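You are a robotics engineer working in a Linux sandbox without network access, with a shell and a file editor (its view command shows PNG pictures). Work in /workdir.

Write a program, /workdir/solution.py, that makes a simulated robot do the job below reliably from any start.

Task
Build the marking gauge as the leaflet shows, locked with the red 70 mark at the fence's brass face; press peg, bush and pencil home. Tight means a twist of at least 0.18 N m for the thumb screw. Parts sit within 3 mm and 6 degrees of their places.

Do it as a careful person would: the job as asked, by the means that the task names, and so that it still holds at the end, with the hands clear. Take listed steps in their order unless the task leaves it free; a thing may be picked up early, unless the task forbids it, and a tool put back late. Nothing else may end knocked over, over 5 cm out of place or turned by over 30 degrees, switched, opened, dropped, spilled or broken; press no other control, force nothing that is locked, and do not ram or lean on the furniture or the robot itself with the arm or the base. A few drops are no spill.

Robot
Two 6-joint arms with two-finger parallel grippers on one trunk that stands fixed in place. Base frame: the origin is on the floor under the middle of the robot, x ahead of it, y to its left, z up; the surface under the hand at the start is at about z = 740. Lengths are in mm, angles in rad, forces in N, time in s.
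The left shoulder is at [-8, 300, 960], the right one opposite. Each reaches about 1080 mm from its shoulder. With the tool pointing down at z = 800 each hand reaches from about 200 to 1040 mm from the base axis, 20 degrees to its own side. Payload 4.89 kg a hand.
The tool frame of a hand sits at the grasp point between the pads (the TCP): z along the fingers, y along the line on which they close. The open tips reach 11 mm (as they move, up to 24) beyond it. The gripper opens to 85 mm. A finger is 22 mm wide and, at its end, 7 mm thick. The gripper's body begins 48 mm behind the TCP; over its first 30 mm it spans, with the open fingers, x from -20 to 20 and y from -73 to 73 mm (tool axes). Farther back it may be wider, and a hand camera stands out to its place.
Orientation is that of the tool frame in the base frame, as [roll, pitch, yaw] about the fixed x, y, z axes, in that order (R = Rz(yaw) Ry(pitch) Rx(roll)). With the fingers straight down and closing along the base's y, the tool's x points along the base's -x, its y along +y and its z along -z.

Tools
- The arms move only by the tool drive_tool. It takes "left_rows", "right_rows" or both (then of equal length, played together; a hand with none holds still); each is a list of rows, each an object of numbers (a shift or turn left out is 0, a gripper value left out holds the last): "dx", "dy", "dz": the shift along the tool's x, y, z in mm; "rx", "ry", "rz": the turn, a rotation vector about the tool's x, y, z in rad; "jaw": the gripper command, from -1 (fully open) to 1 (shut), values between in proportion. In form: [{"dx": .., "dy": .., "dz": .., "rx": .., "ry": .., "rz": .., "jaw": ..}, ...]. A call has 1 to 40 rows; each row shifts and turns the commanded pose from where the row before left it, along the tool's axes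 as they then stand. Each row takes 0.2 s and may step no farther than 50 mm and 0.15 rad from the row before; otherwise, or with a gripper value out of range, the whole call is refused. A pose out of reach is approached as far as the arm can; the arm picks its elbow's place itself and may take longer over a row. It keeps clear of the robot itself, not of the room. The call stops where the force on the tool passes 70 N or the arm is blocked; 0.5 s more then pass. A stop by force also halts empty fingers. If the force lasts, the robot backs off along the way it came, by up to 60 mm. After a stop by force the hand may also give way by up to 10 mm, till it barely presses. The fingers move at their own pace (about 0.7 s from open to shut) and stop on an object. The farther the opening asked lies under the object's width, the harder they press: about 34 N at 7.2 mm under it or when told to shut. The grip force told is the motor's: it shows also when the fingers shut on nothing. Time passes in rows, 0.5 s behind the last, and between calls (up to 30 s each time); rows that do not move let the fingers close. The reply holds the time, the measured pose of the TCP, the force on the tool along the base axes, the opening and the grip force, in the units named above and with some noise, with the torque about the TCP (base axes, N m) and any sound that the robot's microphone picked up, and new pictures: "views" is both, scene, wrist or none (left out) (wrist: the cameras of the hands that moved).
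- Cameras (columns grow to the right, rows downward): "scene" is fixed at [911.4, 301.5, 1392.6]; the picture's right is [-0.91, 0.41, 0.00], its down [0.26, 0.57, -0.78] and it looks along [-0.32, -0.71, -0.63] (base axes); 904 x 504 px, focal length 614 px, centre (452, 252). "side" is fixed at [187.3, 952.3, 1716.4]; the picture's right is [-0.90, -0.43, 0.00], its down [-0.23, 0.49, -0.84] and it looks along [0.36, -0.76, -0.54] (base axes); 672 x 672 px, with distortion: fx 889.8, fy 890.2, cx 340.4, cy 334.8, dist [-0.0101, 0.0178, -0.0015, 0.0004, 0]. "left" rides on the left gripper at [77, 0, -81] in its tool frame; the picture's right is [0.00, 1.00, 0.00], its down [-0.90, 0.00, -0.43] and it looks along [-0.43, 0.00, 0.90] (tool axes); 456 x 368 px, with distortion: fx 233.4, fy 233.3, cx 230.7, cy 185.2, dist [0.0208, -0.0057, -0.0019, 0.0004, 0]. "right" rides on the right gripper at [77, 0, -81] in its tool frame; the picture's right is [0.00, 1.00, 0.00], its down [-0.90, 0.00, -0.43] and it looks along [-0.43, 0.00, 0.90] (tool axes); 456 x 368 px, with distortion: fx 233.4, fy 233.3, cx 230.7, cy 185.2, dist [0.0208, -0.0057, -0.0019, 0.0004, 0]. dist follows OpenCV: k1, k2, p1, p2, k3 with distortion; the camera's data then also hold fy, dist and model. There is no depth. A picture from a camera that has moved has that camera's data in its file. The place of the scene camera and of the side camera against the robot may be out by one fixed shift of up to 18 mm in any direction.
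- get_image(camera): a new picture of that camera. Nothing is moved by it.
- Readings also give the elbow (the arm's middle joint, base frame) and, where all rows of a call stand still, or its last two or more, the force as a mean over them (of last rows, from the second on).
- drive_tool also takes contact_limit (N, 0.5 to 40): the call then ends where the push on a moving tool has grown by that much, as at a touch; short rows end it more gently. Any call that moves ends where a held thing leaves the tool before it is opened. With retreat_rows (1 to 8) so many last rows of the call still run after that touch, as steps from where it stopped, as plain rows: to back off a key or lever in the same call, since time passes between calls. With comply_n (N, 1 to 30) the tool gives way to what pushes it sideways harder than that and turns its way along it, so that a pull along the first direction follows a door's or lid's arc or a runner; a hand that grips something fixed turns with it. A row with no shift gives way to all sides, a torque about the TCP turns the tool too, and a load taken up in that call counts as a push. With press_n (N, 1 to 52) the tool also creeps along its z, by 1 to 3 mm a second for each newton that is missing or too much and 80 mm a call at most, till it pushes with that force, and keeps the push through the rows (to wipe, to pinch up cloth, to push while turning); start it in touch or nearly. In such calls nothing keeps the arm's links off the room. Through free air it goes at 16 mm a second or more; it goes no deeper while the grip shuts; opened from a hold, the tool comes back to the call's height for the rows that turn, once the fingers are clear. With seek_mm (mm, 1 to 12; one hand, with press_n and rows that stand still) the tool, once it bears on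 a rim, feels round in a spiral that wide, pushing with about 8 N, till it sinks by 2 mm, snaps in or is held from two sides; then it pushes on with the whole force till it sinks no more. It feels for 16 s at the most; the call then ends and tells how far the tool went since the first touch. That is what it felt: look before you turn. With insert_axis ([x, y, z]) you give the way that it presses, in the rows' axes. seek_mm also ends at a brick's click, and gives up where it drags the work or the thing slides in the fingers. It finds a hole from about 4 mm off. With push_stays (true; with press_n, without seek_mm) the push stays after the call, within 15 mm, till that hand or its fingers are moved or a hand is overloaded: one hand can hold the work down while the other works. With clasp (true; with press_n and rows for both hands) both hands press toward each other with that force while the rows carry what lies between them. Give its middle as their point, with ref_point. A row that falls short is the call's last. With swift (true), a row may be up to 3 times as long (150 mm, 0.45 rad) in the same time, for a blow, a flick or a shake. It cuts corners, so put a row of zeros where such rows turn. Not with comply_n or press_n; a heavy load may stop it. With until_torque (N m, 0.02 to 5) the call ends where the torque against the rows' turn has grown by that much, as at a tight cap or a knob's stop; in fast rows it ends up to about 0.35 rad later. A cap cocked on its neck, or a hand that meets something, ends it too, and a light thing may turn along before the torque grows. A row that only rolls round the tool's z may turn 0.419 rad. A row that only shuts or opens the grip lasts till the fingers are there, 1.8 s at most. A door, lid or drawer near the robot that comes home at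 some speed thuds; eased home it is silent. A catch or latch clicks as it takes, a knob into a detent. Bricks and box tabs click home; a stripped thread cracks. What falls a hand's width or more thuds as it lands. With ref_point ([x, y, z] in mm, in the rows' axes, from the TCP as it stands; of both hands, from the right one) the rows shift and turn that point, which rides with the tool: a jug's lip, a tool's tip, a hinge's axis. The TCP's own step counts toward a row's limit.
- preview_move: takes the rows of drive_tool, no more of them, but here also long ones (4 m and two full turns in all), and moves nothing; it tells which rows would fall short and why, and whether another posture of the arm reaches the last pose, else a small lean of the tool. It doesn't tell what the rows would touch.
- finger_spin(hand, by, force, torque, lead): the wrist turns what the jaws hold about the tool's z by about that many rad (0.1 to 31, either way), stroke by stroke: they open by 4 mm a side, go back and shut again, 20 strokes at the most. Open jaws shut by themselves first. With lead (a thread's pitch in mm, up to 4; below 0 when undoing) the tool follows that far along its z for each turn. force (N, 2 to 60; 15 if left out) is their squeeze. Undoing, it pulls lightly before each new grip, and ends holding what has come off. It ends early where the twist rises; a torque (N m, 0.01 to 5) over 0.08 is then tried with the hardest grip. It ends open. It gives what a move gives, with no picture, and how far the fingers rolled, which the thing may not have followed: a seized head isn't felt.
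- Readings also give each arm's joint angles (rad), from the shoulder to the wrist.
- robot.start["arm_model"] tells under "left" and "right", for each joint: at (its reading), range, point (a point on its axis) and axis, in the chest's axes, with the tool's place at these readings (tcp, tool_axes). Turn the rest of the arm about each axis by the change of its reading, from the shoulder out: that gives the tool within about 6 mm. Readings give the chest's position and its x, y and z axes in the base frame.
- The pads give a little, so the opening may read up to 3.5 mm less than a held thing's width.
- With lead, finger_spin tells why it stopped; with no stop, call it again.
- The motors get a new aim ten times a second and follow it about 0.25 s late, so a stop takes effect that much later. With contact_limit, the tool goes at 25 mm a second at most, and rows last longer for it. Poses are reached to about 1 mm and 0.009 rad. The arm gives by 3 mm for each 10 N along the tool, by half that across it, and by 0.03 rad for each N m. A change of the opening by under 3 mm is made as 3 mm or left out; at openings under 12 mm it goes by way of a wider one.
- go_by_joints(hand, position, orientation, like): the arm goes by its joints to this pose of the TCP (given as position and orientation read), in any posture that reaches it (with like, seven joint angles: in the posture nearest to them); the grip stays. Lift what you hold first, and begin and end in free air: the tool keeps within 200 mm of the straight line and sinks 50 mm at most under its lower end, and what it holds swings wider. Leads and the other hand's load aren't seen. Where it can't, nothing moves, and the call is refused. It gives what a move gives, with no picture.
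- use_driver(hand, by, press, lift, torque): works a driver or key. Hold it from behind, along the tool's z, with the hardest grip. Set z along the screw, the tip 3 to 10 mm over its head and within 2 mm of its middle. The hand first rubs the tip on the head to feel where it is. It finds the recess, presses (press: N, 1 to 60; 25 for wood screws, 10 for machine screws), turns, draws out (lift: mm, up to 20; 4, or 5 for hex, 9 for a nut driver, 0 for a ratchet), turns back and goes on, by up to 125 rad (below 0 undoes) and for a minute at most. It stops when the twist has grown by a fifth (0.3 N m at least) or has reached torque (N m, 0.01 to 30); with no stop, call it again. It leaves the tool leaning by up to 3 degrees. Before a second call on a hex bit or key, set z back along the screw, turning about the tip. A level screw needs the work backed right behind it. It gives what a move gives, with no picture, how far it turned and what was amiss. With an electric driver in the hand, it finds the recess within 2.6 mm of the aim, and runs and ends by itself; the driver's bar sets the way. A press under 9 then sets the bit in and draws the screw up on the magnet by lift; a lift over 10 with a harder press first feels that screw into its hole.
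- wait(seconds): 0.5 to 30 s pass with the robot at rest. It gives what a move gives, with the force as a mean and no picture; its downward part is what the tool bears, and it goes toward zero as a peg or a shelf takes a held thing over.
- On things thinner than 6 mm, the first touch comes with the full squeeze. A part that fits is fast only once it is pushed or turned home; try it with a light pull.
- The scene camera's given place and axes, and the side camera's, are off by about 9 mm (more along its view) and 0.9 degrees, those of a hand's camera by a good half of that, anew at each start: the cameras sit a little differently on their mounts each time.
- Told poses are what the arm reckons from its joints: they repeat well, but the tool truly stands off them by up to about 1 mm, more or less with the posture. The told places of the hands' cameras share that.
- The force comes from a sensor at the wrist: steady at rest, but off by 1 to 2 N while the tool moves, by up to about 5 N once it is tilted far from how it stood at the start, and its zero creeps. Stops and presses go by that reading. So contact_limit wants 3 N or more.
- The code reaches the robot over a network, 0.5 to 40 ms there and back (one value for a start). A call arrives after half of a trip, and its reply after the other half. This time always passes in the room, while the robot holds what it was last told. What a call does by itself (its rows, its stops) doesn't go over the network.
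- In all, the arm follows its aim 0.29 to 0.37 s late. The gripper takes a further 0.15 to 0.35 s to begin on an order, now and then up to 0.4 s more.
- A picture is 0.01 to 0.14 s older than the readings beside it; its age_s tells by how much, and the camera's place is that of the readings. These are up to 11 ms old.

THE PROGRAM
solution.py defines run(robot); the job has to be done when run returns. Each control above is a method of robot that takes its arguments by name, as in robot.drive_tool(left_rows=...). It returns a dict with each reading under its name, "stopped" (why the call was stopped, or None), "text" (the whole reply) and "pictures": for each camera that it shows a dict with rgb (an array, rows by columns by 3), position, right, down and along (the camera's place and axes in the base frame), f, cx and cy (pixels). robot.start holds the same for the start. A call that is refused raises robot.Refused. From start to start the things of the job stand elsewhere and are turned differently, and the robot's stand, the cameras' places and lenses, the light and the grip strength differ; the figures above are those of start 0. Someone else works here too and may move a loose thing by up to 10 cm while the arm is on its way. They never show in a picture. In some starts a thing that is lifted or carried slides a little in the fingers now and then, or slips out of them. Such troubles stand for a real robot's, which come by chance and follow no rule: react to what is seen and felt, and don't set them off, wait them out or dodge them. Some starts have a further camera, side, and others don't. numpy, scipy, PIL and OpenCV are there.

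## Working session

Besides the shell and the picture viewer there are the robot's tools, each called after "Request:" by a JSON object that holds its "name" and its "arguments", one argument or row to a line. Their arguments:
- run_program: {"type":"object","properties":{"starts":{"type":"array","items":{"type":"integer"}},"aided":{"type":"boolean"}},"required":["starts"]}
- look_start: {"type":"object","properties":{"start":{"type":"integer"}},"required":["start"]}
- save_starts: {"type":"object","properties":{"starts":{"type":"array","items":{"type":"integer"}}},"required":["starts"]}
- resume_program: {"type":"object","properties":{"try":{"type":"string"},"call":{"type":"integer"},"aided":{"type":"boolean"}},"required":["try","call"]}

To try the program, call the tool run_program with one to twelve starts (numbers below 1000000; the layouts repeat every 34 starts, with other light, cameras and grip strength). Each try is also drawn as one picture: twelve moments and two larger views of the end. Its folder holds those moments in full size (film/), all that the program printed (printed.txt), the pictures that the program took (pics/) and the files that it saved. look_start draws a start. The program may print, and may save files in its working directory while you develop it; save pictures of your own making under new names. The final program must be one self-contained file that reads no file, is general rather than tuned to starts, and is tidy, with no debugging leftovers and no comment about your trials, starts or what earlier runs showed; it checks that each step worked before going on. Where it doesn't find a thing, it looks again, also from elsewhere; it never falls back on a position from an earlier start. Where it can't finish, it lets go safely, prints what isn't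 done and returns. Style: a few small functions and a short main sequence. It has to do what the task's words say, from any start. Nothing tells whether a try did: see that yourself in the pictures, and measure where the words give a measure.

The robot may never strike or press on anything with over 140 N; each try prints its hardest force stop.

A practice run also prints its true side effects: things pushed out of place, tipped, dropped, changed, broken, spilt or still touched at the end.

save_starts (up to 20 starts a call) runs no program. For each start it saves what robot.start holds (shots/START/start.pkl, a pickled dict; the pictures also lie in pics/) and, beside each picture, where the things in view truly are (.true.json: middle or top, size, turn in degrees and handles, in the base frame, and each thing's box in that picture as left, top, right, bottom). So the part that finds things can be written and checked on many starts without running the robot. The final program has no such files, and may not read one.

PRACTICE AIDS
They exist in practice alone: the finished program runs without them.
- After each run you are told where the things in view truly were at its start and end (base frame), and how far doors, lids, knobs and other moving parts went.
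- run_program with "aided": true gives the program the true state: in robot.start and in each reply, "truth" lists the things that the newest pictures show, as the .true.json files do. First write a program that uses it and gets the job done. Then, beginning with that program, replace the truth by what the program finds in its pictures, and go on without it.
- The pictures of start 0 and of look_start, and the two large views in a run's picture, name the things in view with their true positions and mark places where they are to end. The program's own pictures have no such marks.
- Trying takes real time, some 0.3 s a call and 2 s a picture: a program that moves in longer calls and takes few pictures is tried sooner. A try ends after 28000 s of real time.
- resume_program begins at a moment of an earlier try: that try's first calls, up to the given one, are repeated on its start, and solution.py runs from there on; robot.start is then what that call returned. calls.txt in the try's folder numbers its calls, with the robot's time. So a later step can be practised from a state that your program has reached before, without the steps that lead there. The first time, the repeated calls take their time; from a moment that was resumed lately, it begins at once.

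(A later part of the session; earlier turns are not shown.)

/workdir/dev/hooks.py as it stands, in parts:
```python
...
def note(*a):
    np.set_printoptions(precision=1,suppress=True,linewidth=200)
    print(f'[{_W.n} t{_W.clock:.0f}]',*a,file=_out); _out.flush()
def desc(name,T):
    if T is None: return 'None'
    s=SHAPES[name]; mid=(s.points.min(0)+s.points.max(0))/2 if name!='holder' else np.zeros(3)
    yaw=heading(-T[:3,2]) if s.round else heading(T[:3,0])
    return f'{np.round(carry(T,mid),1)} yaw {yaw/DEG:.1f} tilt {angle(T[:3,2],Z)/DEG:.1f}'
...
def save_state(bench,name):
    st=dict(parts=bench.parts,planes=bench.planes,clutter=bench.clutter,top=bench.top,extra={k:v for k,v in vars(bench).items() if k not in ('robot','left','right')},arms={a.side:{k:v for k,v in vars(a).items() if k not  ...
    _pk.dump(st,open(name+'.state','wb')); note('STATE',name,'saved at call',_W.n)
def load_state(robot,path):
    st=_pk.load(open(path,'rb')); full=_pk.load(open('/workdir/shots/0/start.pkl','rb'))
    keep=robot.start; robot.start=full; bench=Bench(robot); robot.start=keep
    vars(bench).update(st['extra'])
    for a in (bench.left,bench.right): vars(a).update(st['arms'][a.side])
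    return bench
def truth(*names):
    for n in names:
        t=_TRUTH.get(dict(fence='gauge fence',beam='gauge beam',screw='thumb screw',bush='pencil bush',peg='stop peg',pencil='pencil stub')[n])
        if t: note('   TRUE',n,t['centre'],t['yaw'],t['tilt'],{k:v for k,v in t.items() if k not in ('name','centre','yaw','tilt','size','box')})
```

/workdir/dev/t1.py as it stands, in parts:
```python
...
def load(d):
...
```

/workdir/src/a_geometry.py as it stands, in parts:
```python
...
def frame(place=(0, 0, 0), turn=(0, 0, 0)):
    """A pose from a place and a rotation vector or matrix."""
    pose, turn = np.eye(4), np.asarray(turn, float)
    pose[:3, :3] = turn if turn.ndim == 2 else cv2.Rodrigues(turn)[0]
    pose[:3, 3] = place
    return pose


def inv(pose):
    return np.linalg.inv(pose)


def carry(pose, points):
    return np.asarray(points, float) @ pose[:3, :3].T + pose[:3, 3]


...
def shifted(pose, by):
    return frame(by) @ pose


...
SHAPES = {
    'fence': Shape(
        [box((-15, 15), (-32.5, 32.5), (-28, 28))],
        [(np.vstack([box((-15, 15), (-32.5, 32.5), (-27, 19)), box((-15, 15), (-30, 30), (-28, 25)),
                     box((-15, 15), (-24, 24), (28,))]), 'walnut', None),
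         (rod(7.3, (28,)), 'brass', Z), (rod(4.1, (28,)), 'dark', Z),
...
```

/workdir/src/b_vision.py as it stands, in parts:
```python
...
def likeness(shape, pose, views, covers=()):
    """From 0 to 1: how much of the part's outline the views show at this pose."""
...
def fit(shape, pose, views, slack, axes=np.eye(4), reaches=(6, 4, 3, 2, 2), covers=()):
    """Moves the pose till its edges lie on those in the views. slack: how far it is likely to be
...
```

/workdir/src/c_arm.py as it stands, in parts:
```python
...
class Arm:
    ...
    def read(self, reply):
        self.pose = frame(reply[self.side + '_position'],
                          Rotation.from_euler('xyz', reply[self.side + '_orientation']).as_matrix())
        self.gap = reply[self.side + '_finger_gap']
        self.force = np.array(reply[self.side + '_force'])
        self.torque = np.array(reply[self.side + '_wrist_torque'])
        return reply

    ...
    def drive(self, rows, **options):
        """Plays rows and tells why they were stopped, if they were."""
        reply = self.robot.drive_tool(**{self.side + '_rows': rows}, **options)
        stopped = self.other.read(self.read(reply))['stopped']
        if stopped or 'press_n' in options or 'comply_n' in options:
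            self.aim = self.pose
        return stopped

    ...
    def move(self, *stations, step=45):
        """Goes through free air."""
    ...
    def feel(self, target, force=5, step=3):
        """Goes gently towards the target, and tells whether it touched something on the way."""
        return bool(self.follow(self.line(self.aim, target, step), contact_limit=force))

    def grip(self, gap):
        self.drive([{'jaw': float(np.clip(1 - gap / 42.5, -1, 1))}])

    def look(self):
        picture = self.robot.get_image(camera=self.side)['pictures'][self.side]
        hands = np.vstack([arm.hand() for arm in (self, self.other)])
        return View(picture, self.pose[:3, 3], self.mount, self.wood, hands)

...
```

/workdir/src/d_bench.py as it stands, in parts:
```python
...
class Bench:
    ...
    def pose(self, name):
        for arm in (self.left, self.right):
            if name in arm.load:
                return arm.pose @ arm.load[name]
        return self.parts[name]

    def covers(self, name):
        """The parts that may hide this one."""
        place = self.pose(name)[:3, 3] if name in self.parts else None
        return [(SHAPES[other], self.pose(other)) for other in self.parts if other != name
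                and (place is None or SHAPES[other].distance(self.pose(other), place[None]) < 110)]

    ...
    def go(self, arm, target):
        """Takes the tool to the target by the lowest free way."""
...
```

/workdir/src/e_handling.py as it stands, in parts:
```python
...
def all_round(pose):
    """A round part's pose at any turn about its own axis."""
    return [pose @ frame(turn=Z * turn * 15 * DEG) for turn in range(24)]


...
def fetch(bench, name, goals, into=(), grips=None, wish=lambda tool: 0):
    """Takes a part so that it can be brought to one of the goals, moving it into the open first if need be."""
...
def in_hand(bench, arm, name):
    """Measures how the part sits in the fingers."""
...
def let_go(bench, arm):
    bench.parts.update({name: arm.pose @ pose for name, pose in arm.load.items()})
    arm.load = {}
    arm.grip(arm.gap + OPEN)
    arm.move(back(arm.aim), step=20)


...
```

```bash
cd /workdir; cat src/e_handling.py; cat dev/hooks.py dev/build.sh
```

```text
# ---------------------------------------------------------------- taking and putting

OPEN = 14    # how much wider than a part the fingers open
HOVER = 60   # how far a hand stays back to look


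def back(tool, by=HOVER):
    return tool @ frame(-Z * by)


def graspable(bench, arm, name, tool, width):
    """Whether the hand can come in to this pose, close on the part and lift it."""
    wide = min(width + OPEN, 85)
    return (bench.room(arm, tool, width, {}, (name,)) > 0
            and all(bench.room(arm, back(tool, by), wide, {}) > spare for by, spare in ((0, 0), (15, 0), (35, 0), (HOVER, 4)))
            and all(bench.room(arm, shifted(tool, Z * up), width, {}, (name,)) > 0 for up in (25, 50)))


def puttable(bench, arm, name, goal, tool, width, into=()):
    """Whether the hand can bring the part down to the goal, let go of it and leave."""
    wide = min(width + OPEN, 85)
    return (all(bench.room(arm, pose, gap, {}, (name,)) > spare for pose, gap, spare in (
        (tool, width, 0), (tool, wide, 0), (shifted(tool, Z * 45), width, 6), (back(tool, 25), wide, 0), (back(tool), wide, 4)))
            and bench.space(np.c_[carry(goal, SHAPES[name].skin), [6] * len(SHAPES[name].skin)], (name, 'bench', *into)) > 0)


def choose(bench, arm, name, goals, into=(), grips=None, wish=lambda tool: 0):
    """The best grip, as the tool's pose in the part's frame and its width, with which the part gets to a goal."""
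    pose, goals = bench.parts[name], np.array(goals)
    options = [(cost + wish(tool), tool, width) for cost, tool, width in grasps(name, pose, grips)]
    for _, tool, width in sorted(options, key=lambda option: option[0]):
        hold = inv(pose) @ tool
        ends = goals @ hold
        fitting = np.flatnonzero((ends[:, 2, 2] < -.45) & (np.abs(ends[:, 2, 1]) < .2))
        if len(fitting) and graspable(bench, arm, name, tool, width):
            for i in sorted(fitting, key=lambda i: abs(arm.spin(ends[i]) - arm.spin(tool) / 3) + i / 100)[:30]:
                if puttable(bench, arm, name, goals[i], ends[i], width, into):
                    return hold, width, goals[i]


def all_round(pose):
    """A round part's pose at any turn about its own axis."""
    return [pose @ frame(turn=Z * turn * 15 * DEG) for turn in range(24)]


def free_places(bench, name):
    """Resting poses in the open, with a round part's head towards the robot."""
    x, found = bench.parts['holder'][0, 3], []
    for dx, y, yaw in itertools.product((-170, -220, -120), (-300, -250, -350, -200), (180, 135, 225, 90, 270)):
        pose = resting(name, frame((x + dx, y, 0), Z * yaw * DEG) @ stances(name)[0], bench.top)
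        skin = carry(pose, SHAPES[name].skin)
        if bench.space(np.c_[skin, [40] * len(skin)], (name, 'bench')) > 0:
            found.append(pose)
    return [turn for pose in found[:10] for turn in (all_round(pose) if SHAPES[name].round else [pose])]


def fetch(bench, name, goals, into=(), grips=None, wish=lambda tool: 0):
    """Takes a part so that it can be brought to one of the goals, moving it into the open first if need be."""
    def plan():
        for _ in range(3):
            if chosen := choose(bench, bench.right, name, goals, into, grips, wish):
                return chosen
            relocate(bench, name, free_places(bench, name))
    return take(bench, bench.right, name, plan)


def slack_of(name):
    return LOOSE if SHAPES[name].round else ON_BENCH


def spot(bench, arm, name, views=()):
    """Looks at a part from where the hand is; tells whether it is about where it was thought to be."""
    shape, covers, old = SHAPES[name], bench.covers(name), bench.parts[name]
    views = [*views, arm.look()]
    pose = fit(shape, old, views, (3, 3, 1, 4, 4, 5) if shape.round else (4, 4, .02, .02, .02, 4), reaches=(8, 6, 4, 3, 2, 2), covers=covers)
    score = likeness(shape, pose, views[-1:], covers)
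    note('spot', name, desc(name, pose), score, 'moved', (pose - old)[:3, 3])
    if score > .5 and np.linalg.norm((pose - old)[:3, 3]) < 6:
        bench.parts[name] = pose
        return True
    bench.recover(name)


def take(bench, arm, name, plan, lift=50):
    """Picks a part up. plan() gives the grip and a goal, which is handed back."""
    for _ in range(4):
        if not (chosen := plan()):
            raise Trouble(f'no grip on the {name} is free')
        hold, width, goal = chosen
        note('take', name, 'hold', hold[:3, 3], 'width', width, 'along', (bench.parts[name] @ hold)[:3, 2] * 10)
        arm.grip(width + OPEN)
        bench.go(arm, back(bench.parts[name] @ hold))
        if spot(bench, arm, name):
            break
        truth(name)
    else:
        raise Trouble(f'the {name} does not stay in its place')
    tool = bench.parts[name] @ hold
    arm.move(back(tool, 25))
    arm.settle(back(tool, 25))
    if arm.feel(tool, 8, 5):
        arm.move(back(arm.pose))
        raise Trouble(f'the hand met something on its way to the {name}')
    arm.settle(tool)
    arm.grip(0)
    note('gripped', name, arm.gap, arm.force)
    if abs(arm.gap + 1 - width) > 4:
        arm.grip(width + OPEN)
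        arm.move(back(arm.pose))
        raise Trouble(f'the {name} is not in the fingers')
    arm.load = {name: inv(arm.pose) @ bench.parts[name]}
    if lift:
        arm.move(shifted(arm.aim, Z * lift), step=15)
    return goal


def in_hand(bench, arm, name):
    """Measures how the part sits in the fingers."""
    view, shape = arm.look(), SHAPES[name]
    pose = fit(shape, arm.pose @ arm.load[name], [view], (1.5, 1, 1.5, .5, 3, .5), arm.pose, reaches=(8, 6, 4, 3, 2, 2))
    change = inv(arm.pose) @ pose @ inv(arm.load[name])
    note('in hand', name, 'shift', (inv(arm.pose) @ pose - arm.load[name])[:3, 3], 'turn', rotvec(change) / DEG, likeness(shape, pose, [view]), 'gap', arm.gap)
    if np.abs(carry(pose, shape.points) - carry(arm.pose @ arm.load[name], shape.points)).max() > 3:
        arm.load[name] = inv(arm.pose) @ pose


def let_go(bench, arm):
    bench.parts.update({name: arm.pose @ pose for name, pose in arm.load.items()})
    arm.load = {}
    arm.grip(arm.gap + OPEN)
    arm.move(back(arm.aim), step=20)


def put(bench, arm, name, goal):
    """Sets the held part down on the bench."""
    bench.go(arm, shifted(goal, Z * 30) @ inv(arm.load[name]))
    in_hand(bench, arm, name)
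    tool = goal @ inv(arm.load[name])
    arm.move(shifted(tool, Z * 6), step=15)
    arm.settle(shifted(tool, Z * 6))
    arm.feel(shifted(tool, Z * -4), 4, 2)
    let_go(bench, arm)


def relocate(bench, name, goals):
    arm = bench.right
    put(bench, arm, name, take(bench, arm, name, lambda: choose(bench, arm, name, goals)))


def park(bench, arm):
    bench.go(arm, down((450, 300, 1050)) if arm is bench.left else down((bench.parts['holder'][0, 3] - 100, -380, 1000)))


# ---- development hooks
import pickle as _pk, sys as _sys, time as _time, traceback as _tb
_LOG=dict(views=[],notes=[]); _out=None; _TRUTH={}
def note(*a):
    np.set_printoptions(precision=1,suppress=True,linewidth=200)
    print(f'[{_W.n} t{_W.clock:.0f}]',*a,file=_out); _out.flush()
def desc(name,T):
    if T is None: return 'None'
    s=SHAPES[name]; mid=(s.points.min(0)+s.points.max(0))/2 if name!='holder' else np.zeros(3)
    yaw=heading(-T[:3,2]) if s.round else heading(T[:3,0])
    return f'{np.round(carry(T,mid),1)} yaw {yaw/DEG:.1f} tilt {angle(T[:3,2],Z)/DEG:.1f}'
class _W:
    n=0; clock=0; last=None
    def __init__(s,r): s._r=r; s.start=r.start; s.Refused=r.Refused
    def __getattr__(s,k):
        def f(**kw):
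            r=getattr(s._r,k)(**kw); _W.n+=1
            if 'clock' in r: _W.clock=r['clock']; _W.last=r
            if 'truth' in r: _TRUTH.update({t['name']:t for t in (r['truth']['things'] if isinstance(r['truth'],dict) else r['truth'])})
            known=('clock','left_','right_','chest','left joints','right joints','taken')
            extra=[l for l in r['text'].split('\n') if l.strip() and not l.startswith(known)]
            opts={a:(np.round(b,2).tolist() if isinstance(b,list) else b) for a,b in kw.items() if not a.endswith('rows') and a!='camera'}
            if extra or (opts and k!='get_image'):
                h='left' if 'left_rows' in kw or kw.get('hand')=='left' else 'right'
                note('   ',k,h,opts,r.get(h+'_position'),'F',r.get(h+'_force'),'M',r.get(h+'_wrist_torque'),'gap',r.get(h+'_finger_gap'),' | '.join(extra).replace('the force on the tool changed by as much as was asked; the commanded pose now lies on the row\'s line, as far along as the tool got','TOUCH')[:900])
            return r
        return f
_look=Arm.look
def _looked(self):
    init=View.__init__
    def spy(v,picture,tcp,mount,wood=None,hands=()):
        _LOG['views'].append(dict(n=_W.n,side=self.side,picture=picture,tcp=tcp,mount=mount,wood=wood,hands=np.array(hands,np.float32),top=self.top,tool=self.pose,gap=self.gap,truth=dict(_TRUTH))); v.n=_W.n
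        init(v,picture,tcp,mount,wood,hands)
    View.__init__=spy
    try: return _look(self)
    finally: View.__init__=init
Arm.look=_looked
_run=run
def run(robot):
    global _out
    _out=open('notes.txt','w'); t=_time.time()
    try: _run(_W(robot))
    except Exception:
        note(_tb.format_exc()); print('CRASH',_tb.format_exc()[-300:])
    finally:
        note('real',_time.time()-t); _pk.dump(_LOG,open('log.pkl','wb'))
def save_state(bench,name):
    st=dict(parts=bench.parts,planes=bench.planes,clutter=bench.clutter,top=bench.top,extra={k:v for k,v in vars(bench).items() if k not in ('robot','left','right')},arms={a.side:{k:v for k,v in vars(a).items() if k not in ('robot','other')} for a in (bench.left,bench.right)})
    _pk.dump(st,open(name+'.state','wb')); note('STATE',name,'saved at call',_W.n)
def load_state(robot,path):
    st=_pk.load(open(path,'rb')); full=_pk.load(open('/workdir/shots/0/start.pkl','rb'))
    keep=robot.start; robot.start=full; bench=Bench(robot); robot.start=keep
    vars(bench).update(st['extra'])
    for a in (bench.left,bench.right): vars(a).update(st['arms'][a.side])
    return bench
def truth(*names):
    for n in names:
        t=_TRUTH.get(dict(fence='gauge fence',beam='gauge beam',screw='thumb screw',bush='pencil bush',peg='stop peg',pencil='pencil stub')[n])
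        if t: note('   TRUE',n,t['centre'],t['yaw'],t['tilt'],{k:v for k,v in t.items() if k not in ('name','centre','yaw','tilt','size','box')})
#!/bin/bash
# usage: build.sh [extra main file]   (with hooks)
cd /workdir; cat src/*.py $1 dev/hooks.py > solution.py; python3 -c "import ast;ast.parse(open('solution.py').read())"
```

```bash
cd /workdir; for f in x2 x3 x4 x5; do echo "### $f"; cat dev/$f.py; done
```

```text
### x2


def run(robot):
    bench = Bench(robot)
    left, right = bench.left, bench.right
    bench.explore()
    x = bench.parts['holder'][0, 3] - 330
    work = frame((x, -230, bench.top + 28), Z * 90 * DEG)
    relocate(bench, 'fence', [work]); truth('fence')
    relocate(bench, 'beam', [work @ frame((140, 0, -18.5))]); truth('beam')
    park(bench, right)
    left.move(down((x + 60, -100, 1000)))
    left.calibrate(x + 60, -100, -30 * DEG)
    note('left', left.mount[:3, 3], left.top, right.top)
    beam = bench.parts['beam']
    want = unit(-beam[:3, 0] * np.sin(52.5 * DEG) - Z * np.cos(52.5 * DEG))
    take(bench, left, 'beam', lambda: choose(bench, left, 'beam', [bench.parts['beam']], grips=[((86, 0, 0), Y, 22)],
         wish=lambda tool: 300 * angle(tool[:3, 2], want) + 99 * (tool[2, 0] < 0)), lift=18.5)
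    truth('beam')
    in_hand(bench, left, 'beam'); truth('beam')
    fence = bench.parts['fence']
    take(bench, right, 'fence', lambda: choose(bench, right, 'fence', [bench.parts['fence']], grips=[((0, 0, 5), Y, 65)],
         wish=lambda tool: 99 * (tool[:3, 0] @ fence[:3, 0] > 0)), lift=0)
    left.look(); right.look(); truth('fence', 'beam')
    save_state(bench, 'held')
    insert(bench)


def insert(bench):
    left, right = bench.left, bench.right
    fence = right.pose @ right.load['fence']
    at = lambda depth: fence @ frame(X * (115 - depth)) @ inv(left.load['beam'])
    tipp = carry(left.load['beam'], X * -100)
    left.move(at(-5)); left.settle(at(-5), tipp, .3)
    view = left.look(); right.look()
    f2 = fit(SHAPES['fence'], fence, [view], (2, 2, .02, .02, .02, 1), reaches=(4, 3, 2, 2), covers=[carry(left.pose @ left.load['beam'], SHAPES['beam'].points)])
    b2 = fit(SHAPES['beam'], left.pose @ left.load['beam'], [view], (1, 1, .02, .02, .02, 1), reaches=(4, 3, 2, 2))
    note('fence by left', desc('fence', f2), 'by right', desc('fence', fence), 'beam', desc('beam', b2), desc('beam', left.pose @ left.load['beam']))
    truth('fence', 'beam')
    left.feel(at(10), 4, 2)
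    note('depth', carry(inv(fence) @ left.pose, tipp), left.force, left.torque, right.force)
    left.look(); truth('fence', 'beam')
    if carry(inv(fence) @ left.pose, tipp)[0] > 10:
        left.drive([{}] * 3, press_n=8, seek_mm=4, insert_axis=(-fence[:3, 0] @ left.pose[:3, :3]).tolist())
        note('depth', carry(inv(fence) @ left.pose, tipp), left.force, left.torque, right.force)
        left.look(); truth('fence', 'beam')
    for d in (30, 60, 90, 115):
        now = 15 - carry(inv(fence) @ left.pose, tipp)[0]
        left.feel(shifted(left.aim, -fence[:3, 0] * (d - now)), 15, 4)
        note('depth', carry(inv(fence) @ left.pose, tipp), left.force, left.torque, right.force)
    left.look(); right.look(); truth('fence', 'beam')
    save_state(bench, 'inserted')
### x3


def run(robot):
    bench = load_state(robot, '/workdir/runs/011_start31/held.state')
    left, right = bench.left, bench.right
    bench.parts['fence'] = bench.parts['beam'] = np.eye(4)
    right.load['fence'] = inv(right.pose) @ frame((451.9, -228.1, 767.9), Z * 89 * DEG) @ frame(Y * .6)
    at = lambda depth, y=0, z=0: bench.pose('fence') @ frame((115 - depth, y, z)) @ inv(left.load['beam'])
    tipp = carry(left.load['beam'], X * -100)
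    left.move(at(-4))
    for d in (10, 60, 115):
        hit = left.feel(at(d), 10, 1.5 if d == 10 else 5)
        note('depth', carry(inv(bench.pose('fence')) @ left.pose, tipp), left.force, left.torque, right.force)
    left.look(); right.look(); truth('fence', 'beam')
    let_go(bench, right); right.look(); left.look(); truth('fence', 'beam')
    fence = bench.parts['fence']
    seat = fence @ frame(Z * 37.5)
    goals = [seat @ frame(turn=Z * turn * 15 * DEG) for turn in range(24)]
    name = 'screw'; arm = right
    goal = fetch(bench, name, goals, ('fence', 'beam'), [((0, 0, 8), None, 26)], wish=lambda tool: 30 * (tool[2, 0] < 0))
    arm.look(); truth('screw')
    bench.go(arm, shifted(goal, Z * (18.5 + 15)) @ inv(arm.load[name]))
    in_hand(bench, arm, name); left.look(); truth('screw', 'fence')
    spot(bench, arm, 'fence')
    save_state(bench, 'above')
### x4


def run(robot):
    bench = load_state(robot, '/workdir/runs/017_start31/stands.state')
    left, right = bench.left, bench.right
    arm = right; name = 'screw'
    globals()['spot'] = lambda *a: True
    bench.parts['fence'] = frame((453.6, -230, 768.2), Z * 89 * DEG)
    bench.parts['screw'] = bench.parts['fence'] @ frame(Z * 41.7)
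    take(bench, arm, name, lambda: choose(bench, arm, name, [bench.parts['screw']], ('fence', 'beam'), [((0, 0, 6), None, 26)], wish=lambda tool: 30 * tool[1, 0]), lift=0)
    arm.look(); left.look(); truth('screw', 'fence', 'beam')
    left.move(shifted(left.aim, Y * -3))
    arm.look(); left.look(); truth('screw', 'fence', 'beam')
    save_state(bench, 'gripped')
    for k in range(3):
        r = robot.finger_spin(hand='right', by=9.0, force=15, torque=.25, lead=1.25)
        left.read(right.read(r)); note(r['right_joint angles'], r['right_orientation'], r['left_force'], r['left_wrist_torque'])
        arm.look(); left.look(); truth('screw', 'fence', 'beam')
### x5


def run(robot):
    bench = load_state(robot, '/workdir/runs/020_start31/gripped.state')
    left, right = bench.left, bench.right
    arm = right
    left.read(right.read(robot.wait(seconds=.5))); right.aim = right.pose
    right.move(right.aim @ frame(turn=Z * 1.3))
    right.grip(0)
    note(right.torque, left.torque)
    def stand():
        r = robot.wait(seconds=1); left.read(right.read(r)); print('   Mz', right.torque[2], left.torque[2], 'F', right.force, left.force, 'q', r['right_joint angles'][6], file=_out)
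    stand()
    for k in range(14):
        right.move(right.aim @ frame(Z * .03, Z * .15)); stand(); truth('screw', 'fence')
        if abs(right.torque[2]) > .3: break
    left.look(); truth('screw', 'fence', 'beam')
    save_state(bench, 'tight')
```

```bash
cd /workdir; cat runs/021_start31/notes.txt | cut -c1-260; ls runs/021_start31; tail -20 runs/021_start31/calls.txt | cut -c1-200; cat runs/020_start31/notes.txt | cut -c1-500
```

```text
[1 t370]     wait right {'seconds': 0.5} [452.8, -229.3, 823.8] F [-0.2, 0.1, 0.6] M [-0.01, -0.03, 0.01] gap 37.8 
[3 t374] [-0.1 -0.   0. ] [ 0.1  0.  -0. ]
[4 t376]     wait right {'seconds': 1} [453.2, -228.7, 823.9] F [-0.8, 0.4, 1.2] M [-0.05, -0.03, -0.01] gap 25.7 
   Mz -0.01 -0.03 F [-0.8  0.4  1.2] [ 1.  -1.  -2.2] q 1.742
[6 t378]     wait right {'seconds': 1} [453.2, -228.7, 823.9] F [-1.0, -0.6, 0.8] M [0.08, -0.13, -0.03] gap 25.7 
   Mz -0.03 -0.05 F [-1.  -0.6  0.8] [ 0.7 -0.8 -2.3] q 1.892
[6 t378]    TRUE screw [453.0, -230.0, 797.0] 100.0 0 {'foot_top_z': [777.0, 817.0]}
[6 t378]    TRUE fence [453.0, -229.0, 768.0] 88.0 0 {'foot_top_z': [740.0, 796.0]}
[8 t381]     wait right {'seconds': 1} [453.2, -228.7, 823.8] F [-0.1, -1.1, 0.3] M [0.21, 0.16, 0.02] gap 25.7 
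   Mz 0.02 -0.07 F [-0.1 -1.1  0.3] [ 0.5 -0.7 -2.7] q 2.042
[8 t381]    TRUE screw [453.0, -230.0, 797.0] 91.0 0 {'foot_top_z': [777.0, 817.0]}
[8 t381]    TRUE fence [453.0, -229.0, 768.0] 88.0 0 {'foot_top_z': [740.0, 796.0]}
[10 t384]     wait right {'seconds': 1} [453.2, -228.7, 823.7] F [-0.6, -0.2, 0.4] M [0.09, 0.08, 0.04] gap 25.7 
   Mz 0.04 -0.09 F [-0.6 -0.2  0.4] [ 0.4 -0.5 -2.6] q 2.192
[10 t384]    TRUE screw [453.0, -229.0, 797.0] 82.0 0 {'foot_top_z': [777.0, 817.0]}
[10 t384]    TRUE fence [453.0, -229.0, 768.0] 88.0 0 {'foot_top_z': [740.0, 796.0]}
[12 t387]     wait right {'seconds': 1} [453.2, -228.7, 823.7] F [0.3, -0.8, 0.3] M [0.18, 0.17, 0.03] gap 25.7 
   Mz 0.03 -0.11 F [ 0.3 -0.8  0.3] [ 0.2 -0.8 -2.9] q 2.334
[12 t387]    TRUE screw [453.0, -229.0, 797.0] 74.0 0 {'foot_top_z': [777.0, 817.0]}
[12 t387]    TRUE fence [453.0, -229.0, 768.0] 88.0 0 {'foot_top_z': [740.0, 796.0]}
[14 t389]     wait right {'seconds': 1} [453.2, -228.6, 823.9] F [0.1, -0.5, 0.3] M [0.17, 0.18, 0.02] gap 25.7 
   Mz 0.02 -0.11 F [ 0.1 -0.5  0.3] [ 0.1 -0.7 -2.9] q 2.487
[14 t389]    TRUE screw [453.0, -229.0, 797.0] 65.0 0 {'foot_top_z': [777.0, 817.0]}
[14 t389]    TRUE fence [453.0, -229.0, 768.0] 88.0 0 {'foot_top_z': [740.0, 796.0]}
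[16 t392]     wait right {'seconds': 1} [453.1, -228.8, 823.9] F [0.1, 0.3, 1.0] M [0.18, 0.11, 0.04] gap 25.7 
   Mz 0.04 -0.17 F [0.1 0.3 1. ] [-0.3 -1.  -2.9] q 2.642
[16 t392]    TRUE screw [452.0, -229.0, 797.0] 56.0 0 {'foot_top_z': [777.0, 817.0]}
[16 t392]    TRUE fence [452.0, -229.0, 768.0] 88.0 0 {'foot_top_z': [740.0, 796.0]}
[18 t395]     wait right {'seconds': 1} [453.3, -228.7, 824.0] F [-0.4, 0.0, 0.0] M [0.12, 0.04, 0.04] gap 25.7 
   Mz 0.04 -0.18 F [-0.4  0.   0. ] [-0.1 -0.6 -2.3] q 2.789
[18 t395]    TRUE screw [452.0, -229.0, 797.0] 48.0 0 {'foot_top_z': [777.0, 817.0]}
[18 t395]    TRUE fence [452.0, -229.0, 768.0] 88.0 0 {'foot_top_z': [740.0, 796.0]}
[20 t398]     wait right {'seconds': 1} [453.3, -228.9, 823.9] F [0.2, 0.2, 1.1] M [0.19, 0.05, 0.04] gap 25.7 
   Mz 0.04 -0.17 F [0.2 0.2 1.1] [-0.4 -1.  -2.9] q 2.939
[20 t398]    TRUE screw [452.0, -229.0, 797.0] 39.0 0 {'foot_top_z': [777.0, 817.0]}
[20 t398]    TRUE fence [452.0, -229.0, 768.0] 88.0 0 {'foot_top_z': [740.0, 797.0]}
[22 t400]     wait right {'seconds': 1} [453.4, -230.0, 824.0] F [0.6, 2.2, 0.1] M [0.16, -0.02, 0.03] gap 25.7 
   Mz 0.03 -0.26 F [0.6 2.2 0.1] [-0.4 -2.8 -2.2] q 3.058
[22 t400]    TRUE screw [452.0, -230.0, 797.0] 32.0 0 {'foot_top_z': [777.0, 817.0]}
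[22 t400]    TRUE fence [452.0, -230.0, 768.0] 88.0 0 {'foot_top_z': [740.0, 797.0]}
[23 t401]     drive_tool right {} [453.9, -230.3, 823.9] F [-0.2, 2.8, 0.0] M [0.24, -0.02, 0.02] gap 25.7 right hand out of reach, approached as far as the arm can: row 1 (row 1: joint 6 at its end (1 is at the shoulder); short by 1.0 mm and 0.07 rad)
[24 t403]     wait right {'seconds': 1} [453.8, -230.4, 823.8] F [0.2, 2.5, -0.1] M [0.27, -0.05, 0.01] gap 25.7 
   Mz 0.01 -0.21 F [ 0.2  2.5 -0.1] [-0.2 -3.9 -2.7] q 3.056
[24 t403]    TRUE screw [453.0, -230.0, 797.0] 32.0 0 {'foot_top_z': [776.0, 817.0]}
[24 t403]    TRUE fence [452.0, -230.0, 768.0] 88.0 0 {'foot_top_z': [740.0, 797.0]}
[25 t404]     drive_tool right {} [454.0, -231.4, 823.8] F [-0.6, 4.3, 0.3] M [0.16, -0.1, 0.04] gap 25.7 right hand out of reach, approached as far as the arm can: row 1 (row 1: joint 6 at its end (1 is at the shoulder); short by 1.0 mm and 0.07 rad)
[26 t405]     wait right {'seconds': 1} [454.1, -231.5, 823.8] F [-0.4, 4.0, 0.1] M [0.18, -0.09, 0.04] gap 25.7 
   Mz 0.04 -0.16 F [-0.4  4.   0.1] [ 0.2 -4.5 -2. ] q 3.058
[26 t405]    TRUE screw [453.0, -231.0, 797.0] 32.0 1 {'foot_top_z': [776.0, 817.0]}
[26 t405]    TRUE fence [453.0, -231.0, 768.0] 88.0 1 {'foot_top_z': [740.0, 797.0]}
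[27 t406]     drive_tool right {} [454.2, -231.9, 823.8] F [-0.9, 5.2, 0.3] M [0.16, -0.12, 0.04] gap 25.7 right hand out of reach, approached as far as the arm can: row 1 (row 1: joint 6 at its end (1 is at the shoulder); short by 1.0 mm and 0.07 rad)
[28 t408]     wait right {'seconds': 1} [454.4, -231.9, 823.8] F [-0.9, 4.8, 0.4] M [0.19, -0.15, 0.04] gap 25.7 
   Mz 0.04 -0.1 F [-0.9  4.8  0.4] [ 0.3 -5.6 -2. ] q 3.056
[28 t408]    TRUE screw [453.0, -232.0, 797.0] 32.0 1 {'foot_top_z': [777.0, 817.0]}
[28 t408]    TRUE fence [453.0, -231.0, 768.0] 88.0 1 {'foot_top_z': [740.0, 797.0]}
[29 t408]     drive_tool right {} [453.9, -232.7, 823.9] F [-0.6, 7.2, -0.2] M [0.04, -0.17, 0.04] gap 25.7 right hand out of reach, approached as far as the arm can: row 1 (row 1: joint 6 at its end (1 is at the shoulder); short by 1.0 mm and 0.07 rad)
[30 t410]     wait right {'seconds': 1} [453.9, -232.9, 823.9] F [-0.5, 7.0, 0.1] M [0.0, -0.13, 0.04] gap 25.7 
   Mz 0.04 -0.14 F [-0.5  7.   0.1] [ 0.3 -6.3 -1.7] q 3.058
[30 t410]    TRUE screw [453.0, -233.0, 797.0] 32.0 1 {'foot_top_z': [777.0, 817.0]}
[30 t410]    TRUE fence [453.0, -232.0, 768.0] 88.0 1 {'foot_top_z': [740.0, 797.0]}
[31 t411]     drive_tool right {} [453.9, -233.5, 823.9] F [-0.5, 7.2, 0.5] M [0.06, -0.06, 0.04] gap 25.7 right hand out of reach, approached as far as the arm can: row 1 (row 1: joint 6 at its end (1 is at the shoulder); short by 1.0 mm and 0.07 rad)
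[32 t412]     wait right {'seconds': 1} [453.9, -233.5, 823.9] F [-0.7, 6.9, 0.4] M [0.06, -0.11, 0.05] gap 25.7 
   Mz 0.05 -0.15 F [-0.7  6.9  0.4] [ 0.5 -7.2 -1.5] q 3.056
[32 t412]    TRUE screw [453.0, -233.0, 797.0] 32.0 1 {'foot_top_z': [777.0, 817.0]}
[32 t412]    TRUE fence [452.0, -233.0, 768.0] 88.0 1 {'foot_top_z': [740.0, 797.0]}
[33 t412]    TRUE screw [453.0, -233.0, 797.0] 32.0 1 {'foot_top_z': [777.0, 817.0]}
[33 t412]    TRUE fence [452.0, -233.0, 768.0] 88.0 1 {'foot_top_z': [740.0, 797.0]}
[33 t412]    TRUE beam [452.0, -232.0, 768.0] 89.0 1 {'foot_top_z': [757.0, 778.0]}
[33 t412] STATE tight saved at call 33
[33 t412] real 71.37852811813354
calls.txt
film
film.png
log.pkl
notes.txt
pics
printed.txt
solution.py
tight.state
206 389.4 s wait
207 390.7 s drive_tool
208 392.2 s wait
209 393.4 s drive_tool
210 394.9 s wait
211 396.2 s drive_tool
212 397.7 s wait
213 399.0 s drive_tool
214 400.5 s wait
215 401.4 s drive_tool
216 402.9 s wait
217 403.7 s drive_tool
218 405.2 s wait
219 406.1 s drive_tool
220 407.6 s wait
221 408.5 s drive_tool
222 410.0 s wait
223 410.8 s drive_tool
224 412.3 s wait
225 412.3 s get_image
[0 t0] take screw hold [ 0.   0.  16.7] width 26 along [  0.   0. -10.]
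[5 t249]     drive_tool right {'contact_limit': 8} [454.2, -229.8, 826.8] F [-0.5, 0.2, 0.7] M [-0.05, -0.06, 0.01] gap 40.2 
[8 t253] gripped screw 25.7 [-1.1  0.3  0.8]
[10 t253]    TRUE screw [453.0, -230.0, 802.0] -151.0 0 {'foot_top_z': [782.0, 822.0]}
[10 t253]    TRUE fence [453.0, -230.0, 768.0] 89.0 0 {'foot_top_z': [740.0, 796.0]}
[10 t253]    TRUE beam [453.0, -227.0, 768.0] 89.0 0 {'foot_top_z': [759.0, 778.0]}
[13 t254]    TRUE screw [453.0, -230.0, 802.0] -151.0 0 {'foot_top_z': [782.0, 822.0]}
[13 t254]    TRUE fence [453.0, -230.0, 768.0] 89.0 0 {'foot_top_z': [740.0, 796.0]}
[13 t254]    TRUE beam [453.0, -230.0, 768.0] 89.0 0 {'foot_top_z': [758.0, 778.0]}
[13 t254] STATE gripped saved at call 13
[14 t286]     finger_spin right {'hand': 'right', 'by': 9.0, 'force': 15, 'torque': 0.25, 'lead': 1.25} [453.3, -229.2, 825.2] F [-0.3, 0.2, 0.5] M [-0.03, -0.01, 0.0] gap 37.8 fingers rolled: 9.006 | strokes: 4
[14 t286] [0.145, 0.185, 0.0, 2.299, 2.48, 1.58, 1.302] [-3.136, 0.007, 1.984] [0.6, -0.9, -1.7] [-0.02, 0.05, -0.05]
[16 t286]    TRUE screw [453.0, -230.0, 800.0] 56.0 0 {'foot_top_z': [780.0, 820.0]}
[16 t286]    TRUE fence [453.0, -230.0, 768.0] 89.0 0 {'foot_top_z': [740.0, 796.0]}
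[16 t286]    TRUE beam [453.0, -230.0, 768.0] 89.0 0 {'foot_top_z': [758.0, 778.0]}
[17 t326]     finger_spin right {'hand': 'right', 'by': 9.0, 'force': 15, 'torque': 0.25, 'lead': 1.25} [453.2, -229.7, 824.4] F [-1.2, -0.2, 0.3] M [0.04, -0.15, -0.01] gap 37.8 fingers rolled: 9.006 | strokes: 4
[17 t326] [0.147, 0.187, 0.0, 2.3, 2.482, 1.583, 0.873] [-3.131, 0.007, 2.415] [0.4, -0.8, -1.5] [-0.01, 0.04, -0.05]
[19 t326]    TRUE screw [453.0, -230.0, 798.0] -98.0 0 {'foot_top_z': [778.0, 818.0]}
[19 t326]    TRUE fence [453.0, -230.0, 768.0] 88.0 0 {'foot_top_z': [740.0, 796.0]}
[19 t326]    TRUE beam [453.0, -230.0, 768.0] 89.0 0 {'foot_top_z': [758.0, 778.0]}
[20 t368]     finger_spin right {'hand': 'right', 'by': 9.0, 'force': 15, 'torque': 0.25, 'lead': 1.25} [453.1, -229.3, 823.9] F [-0.8, 0.0, 0.8] M [0.0, -0.12, 0.01] gap 37.8 fingers rolled: 9.006 | strokes: 5
[20 t368] [0.15, 0.188, 0.0, 2.297, 2.477, 1.587, 0.443] [-3.123, -0.002, 2.848] [0.9, -1.2, -2.0] [0.05, 0.03, -0.07]
[22 t368]    TRUE screw [453.0, -229.0, 797.0] 108.0 1 {'foot_top_z': [777.0, 817.0]}
[22 t368]    TRUE fence [453.0, -229.0, 768.0] 88.0 1 {'foot_top_z': [740.0, 797.0]}
[22 t368]    TRUE beam [453.0, -231.0, 768.0] 89.0 0 {'foot_top_z': [758.0, 778.0]}
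[22 t368] real 169.28383803367615
```

View /workdir/start0/pics/000_scene.png

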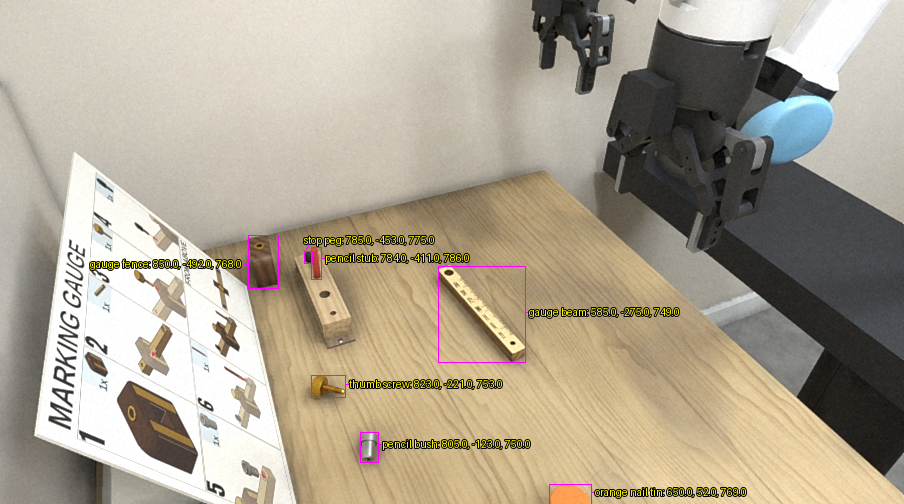

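```bash
cd /workdir; cat > dev/x6.py <<'EOF'


def run(robot):
    bench = load_state(robot, '/workdir/runs/020_start31/gripped.state')
    left, right = bench.left, bench.right
    arm = right
    def stand():
        r = robot.wait(seconds=1); left.read(right.read(r)); print('   Mz', right.torque[2], left.torque[2], 'F', right.force, left.force, 'q', r['right_joint angles'][6], file=_out)
    stand(); right.aim = right.pose
    right.move(right.aim @ frame(turn=Z * -2.8))
    right.grip(0)
    stand()
    for k in range(18):
        right.move(right.aim @ frame(Z * .06, Z * .3)); stand(); arm.look(); truth('screw', 'fence')
        if abs(right.torque[2]) > .26: break
    left.look(); truth('screw', 'fence', 'beam')
    save_state(bench, 'tight')
EOF
dev/build.sh dev/x6.py
```

```text
(no output)
```

Request:
{"name": "resume_program", "arguments": {
  "try": "020_start31",
  "call": 192,
  "aided": true
}}

```text
start 31: the program ran to its end; ended at 399 s after 26 calls; force stops 0; side effects: pg beam is still touched; pg screw is still touched; picture: runs/022_start31/film.png
truly, at the start (base frame, mm): gauge fence middle [539.0, -399.0, 768.0], turned 81.0 degrees; gauge beam middle [755.0, -257.0, 749.0], turned 95.0 degrees; thumb screw middle [756.0, -392.0, 753.0], turned -15.0 degrees; stop peg middle [785.0, -553.0, 775.0], turned -90.0 degrees; pencil bush middle [581.0, -332.0, 750.0], turned -160.0 degrees; pencil stub middle [784.0, -510.0, 786.0], turned -90.0 degrees; handle knob middle [580.0, -10.0, 751.0], turned -90.0 degrees; orange nail tin middle [650.0, -48.0, 769.0], turned -113.0 degrees; yellow nail tin middle [650.0, 30.0, 769.0], turned -130.0 degrees; black nail tin middle [728.0, -48.0, 769.0], turned -79.0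 degrees; white nail tin middle [728.0, 30.0, 769.0], turned -96.0 degrees
truly, at the end (base frame, mm): gauge fence middle [452.0, -229.0, 768.0], turned 87.0 degrees; gauge beam middle [452.0, -231.0, 767.0], turned 89.0 degrees; thumb screw middle [452.0, -229.0, 797.0], turned -2.0 degrees; stop peg middle [785.0, -553.0, 775.0], turned -90.0 degrees; pencil bush middle [581.0, -332.0, 750.0], turned -160.0 degrees; pencil stub middle [784.0, -510.0, 786.0], turned -90.0 degrees; handle knob middle [580.0, -10.0, 751.0], turned -90.0 degrees; orange nail tin middle [650.0, -48.0, 769.0], turned -113.0 degrees; yellow nail tin middle [650.0, 30.0, 769.0], turned -130.0 degrees; black nail tin middle [728.0, -48.0, 769.0], turned -79.0 degrees; white nail tin middle [728.0, 30.0, 769.0], turned -96.0 degrees; blue nail tin middle [806.0, -48.0, 769.0], turned -45.0 degrees; red nail tin middle [806.0, 30.0, 769.0], turned -62.0 degrees; tote floor middle [660.0, 220.0, 747.0], turned -90.0 degrees
```

```bash
cd /workdir; cat runs/022_start31/notes.txt | cut -c1-200; cat runs/022_start31/printed.txt
```

```text
[1 t370]     wait right {'seconds': 1} [452.8, -229.3, 823.9] F [-0.3, 0.2, 0.4] M [-0.03, -0.05, 0.01] gap 37.8 
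   Mz 0.01 -0.05 F [-0.3  0.2  0.4] [ 0.7 -0.9 -1.8] q 0.443
[4 t378]     wait right {'seconds': 1} [453.2, -229.5, 823.8] F [-0.6, -0.4, 0.8] M [0.03, -0.05, -0.01] gap 25.7 
   Mz -0.01 -0.05 F [-0.6 -0.4  0.8] [ 0.7 -0.7 -2.2] q -2.356
[6 t381]     wait right {'seconds': 1} [453.2, -229.3, 823.7] F [-0.2, -1.3, 0.2] M [0.09, 0.08, 0.01] gap 25.7 
   Mz 0.01 -0.09 F [-0.2 -1.3  0.2] [ 0.7 -0.2 -2.7] q -2.061
[7 t381]    TRUE screw [453.0, -229.0, 797.0] 91.0 0 {'foot_top_z': [777.0, 817.0]}
[7 t381]    TRUE fence [453.0, -229.0, 768.0] 88.0 0 {'foot_top_z': [740.0, 796.0]}
[9 t384]     wait right {'seconds': 1} [453.1, -229.5, 823.7] F [-0.3, -0.3, 0.3] M [0.0, -0.01, 0.02] gap 25.7 
   Mz 0.02 -0.11 F [-0.3 -0.3  0.3] [ 0.4 -0.8 -2.4] q -1.759
[10 t384]    TRUE screw [453.0, -229.0, 797.0] 74.0 0 {'foot_top_z': [777.0, 817.0]}
[10 t384]    TRUE fence [453.0, -229.0, 768.0] 88.0 0 {'foot_top_z': [740.0, 796.0]}
[12 t387]     wait right {'seconds': 1} [452.9, -229.4, 823.6] F [-0.5, 0.2, 0.9] M [-0.02, 0.06, 0.06] gap 25.7 
   Mz 0.06 -0.13 F [-0.5  0.2  0.9] [ 0.5 -0.4 -3. ] q -1.461
[13 t387]    TRUE screw [453.0, -229.0, 796.0] 57.0 0 {'foot_top_z': [776.0, 817.0]}
[13 t387]    TRUE fence [453.0, -229.0, 768.0] 88.0 0 {'foot_top_z': [740.0, 796.0]}
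[15 t390]     wait right {'seconds': 1} [453.0, -229.0, 823.6] F [-1.0, -1.7, 0.7] M [0.08, 0.1, 0.02] gap 25.7 
   Mz 0.02 -0.13 F [-1.  -1.7  0.7] [ 1.   0.3 -3.3] q -1.157
[16 t390]    TRUE screw [453.0, -229.0, 797.0] 40.0 0 {'foot_top_z': [776.0, 817.0]}
[16 t390]    TRUE fence [453.0, -229.0, 768.0] 88.0 0 {'foot_top_z': [740.0, 796.0]}
[18 t393]     wait right {'seconds': 1} [452.8, -229.1, 823.6] F [0.6, -0.5, 1.3] M [0.12, 0.27, 0.06] gap 25.7 
   Mz 0.06 -0.14 F [ 0.6 -0.5  1.3] [ 0.4 -0.4 -3.2] q -0.86
[19 t393]    TRUE screw [453.0, -229.0, 797.0] 23.0 0 {'foot_top_z': [776.0, 817.0]}
[19 t393]    TRUE fence [453.0, -229.0, 768.0] 88.0 0 {'foot_top_z': [740.0, 796.0]}
[21 t396]     wait right {'seconds': 1} [453.0, -229.2, 823.5] F [-0.2, 0.1, 0.8] M [0.08, 0.15, 0.05] gap 25.7 
   Mz 0.05 -0.13 F [-0.2  0.1  0.8] [ 0.6 -1.  -3. ] q -0.56
[22 t396]    TRUE screw [453.0, -229.0, 796.0] 5.0 0 {'foot_top_z': [776.0, 817.0]}
[22 t396]    TRUE fence [453.0, -229.0, 768.0] 88.0 0 {'foot_top_z': [740.0, 796.0]}
[24 t399]     wait right {'seconds': 1} [453.4, -229.0, 823.7] F [-2.3, 1.0, 0.2] M [0.11, -0.03, 0.37] gap 25.7 
   Mz 0.37 -0.34 F [-2.3  1.   0.2] [ 2.  -2.1 -2. ] q -0.267
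[25 t399]    TRUE screw [452.0, -229.0, 797.0] -2.0 1 {'foot_top_z': [776.0, 817.0]}
[25 t399]    TRUE fence [452.0, -229.0, 768.0] 87.0 1 {'foot_top_z': [740.0, 797.0]}
[26 t399]    TRUE screw [452.0, -229.0, 797.0] -2.0 1 {'foot_top_z': [776.0, 817.0]}
[26 t399]    TRUE fence [452.0, -229.0, 768.0] 87.0 1 {'foot_top_z': [740.0, 797.0]}
[26 t399]    TRUE beam [452.0, -231.0, 767.0] 89.0 0 {'foot_top_z': [757.0, 778.0]}
[26 t399] STATE tight saved at call 26
[26 t399] real 49.057209730148315
```

```bash
cd /workdir; cat > dev/x7.py <<'EOF'


def run(robot):
    bench = load_state(robot, '/workdir/runs/022_start31/tight.state')
    left, right = bench.left, bench.right
    arm = right
    let_go(bench, right)
    beam = bench.pose('beam')
    note('beam', desc('beam', beam))
    bench.parts['fence'] = beam; bench.parts['screw'] = beam @ frame(Z * 37)
    seat = beam @ frame((-85, 0, 9.5))
    name = 'peg'
    goal = fetch(bench, name, all_round(seat), ('beam',))
    arm.look(); truth('peg')
    bench.go(arm, shifted(goal, Z * (16 + 12)) @ inv(arm.load[name]))
    in_hand(bench, arm, name); left.look(); truth('peg', 'beam')
    view = arm.look()
    b2 = fit(SHAPES['beam'], beam, [view], (2, 2, .02, .02, .02, 1), reaches=(6, 4, 3, 2, 2), covers=bench.covers('beam'))
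    note('hole by left', carry(beam, (-85, 0, 9.5)), 'by right', carry(b2, (-85, 0, 9.5)), likeness(SHAPES['beam'], b2, [view], bench.covers('beam')))
    save_state(bench, 'above')
    goal = b2 @ inv(beam) @ goal
    depth = lambda: note('   depth', carry(inv(goal) @ bench.pose(name), (0, 0, 0)), 'F', arm.force, 'left', left.pose[:3, 3], left.force)
    arm.move(shifted(goal, Z * 20) @ inv(arm.load[name])); depth()
    arm.feel(goal @ inv(arm.load[name]), 5, 2); depth(); arm.look(); truth('peg', 'beam')
    axis = (-Z @ arm.pose[:3, :3]).tolist()
    arm.drive([{}] * 3, press_n=8, seek_mm=4, insert_axis=axis); depth(); arm.look(); truth('peg', 'beam')
    for f in (12, 18, 24, 30, 38):
        arm.drive([{}] * 10, press_n=f, insert_axis=axis); depth(); arm.look(); truth('peg', 'beam')
    let_go(bench, arm); arm.look(); truth('peg', 'beam')
    save_state(bench, 'peg')
EOF
dev/build.sh dev/x7.py; tail -2 runs/022_start31/calls.txt
```

```text
217 399.2 s get_image
218 399.3 s get_image
```

Request:
{"name": "resume_program", "arguments": {
  "try": "022_start31",
  "call": 218,
  "aided": true
}}

```text
start 31: the program ran to its end; ended at 455 s after 35 calls; force stops 0; side effects: pg beam is still touched; picture: runs/023_start31/film.png
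truly, at the start (base frame, mm): gauge fence middle [539.0, -399.0, 768.0], turned 81.0 degrees; gauge beam middle [755.0, -257.0, 749.0], turned 95.0 degrees; thumb screw middle [756.0, -392.0, 753.0], turned -15.0 degrees; stop peg middle [785.0, -553.0, 775.0], turned -90.0 degrees; pencil bush middle [581.0, -332.0, 750.0], turned -160.0 degrees; pencil stub middle [784.0, -510.0, 786.0], turned -90.0 degrees; handle knob middle [580.0, -10.0, 751.0], turned -90.0 degrees; orange nail tin middle [650.0, -48.0, 769.0], turned -113.0 degrees; yellow nail tin middle [650.0, 30.0, 769.0], turned -130.0 degrees; black nail tin middle [728.0, -48.0, 769.0], turned -79.0 degrees; white nail tin middle [728.0, 30.0, 769.0], turned -96.0 degrees
truly, at the end (base frame, mm): gauge fence middle [452.0, -228.0, 769.0], turned 89.0 degrees; gauge beam middle [453.0, -229.0, 768.0], turned 89.0 degrees; thumb screw middle [452.0, -229.0, 797.0], turned 1.0 degrees; stop peg middle [451.0, -314.0, 772.0], turned -32.0 degrees; pencil bush middle [581.0, -332.0, 750.0], turned -160.0 degrees; pencil stub middle [784.0, -510.0, 786.0], turned -90.0 degrees; handle knob middle [580.0, -10.0, 751.0], turned -90.0 degrees; orange nail tin middle [650.0, -48.0, 769.0], turned -113.0 degrees; yellow nail tin middle [650.0, 30.0, 769.0], turned -130.0 degrees; black nail tin middle [728.0, -48.0, 769.0], turned -79.0 degrees; white nail tin middle [728.0, 30.0, 769.0], turned -96.0 degrees; blue nail tin middle [806.0, -48.0, 769.0], turned -45.0 degrees; red nail tin middle [806.0, 30.0, 769.0], turned -62.0 degrees; tote floor middle [660.0, 220.0, 747.0], turned -90.0 degrees
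CRASH py", line 883, in let_go
    arm.move(back(arm.aim), step=20)
    ~~~~~~~~^^^^^^^^^^^^^^^^^^^^^^^^
  File "solution.py", line 574, in move
    raise Trouble(f'the {self.side} arm did not get through: {stopped or "it fell short"}')
<run_path>.Trouble: the right arm did not get through: it fell short
```

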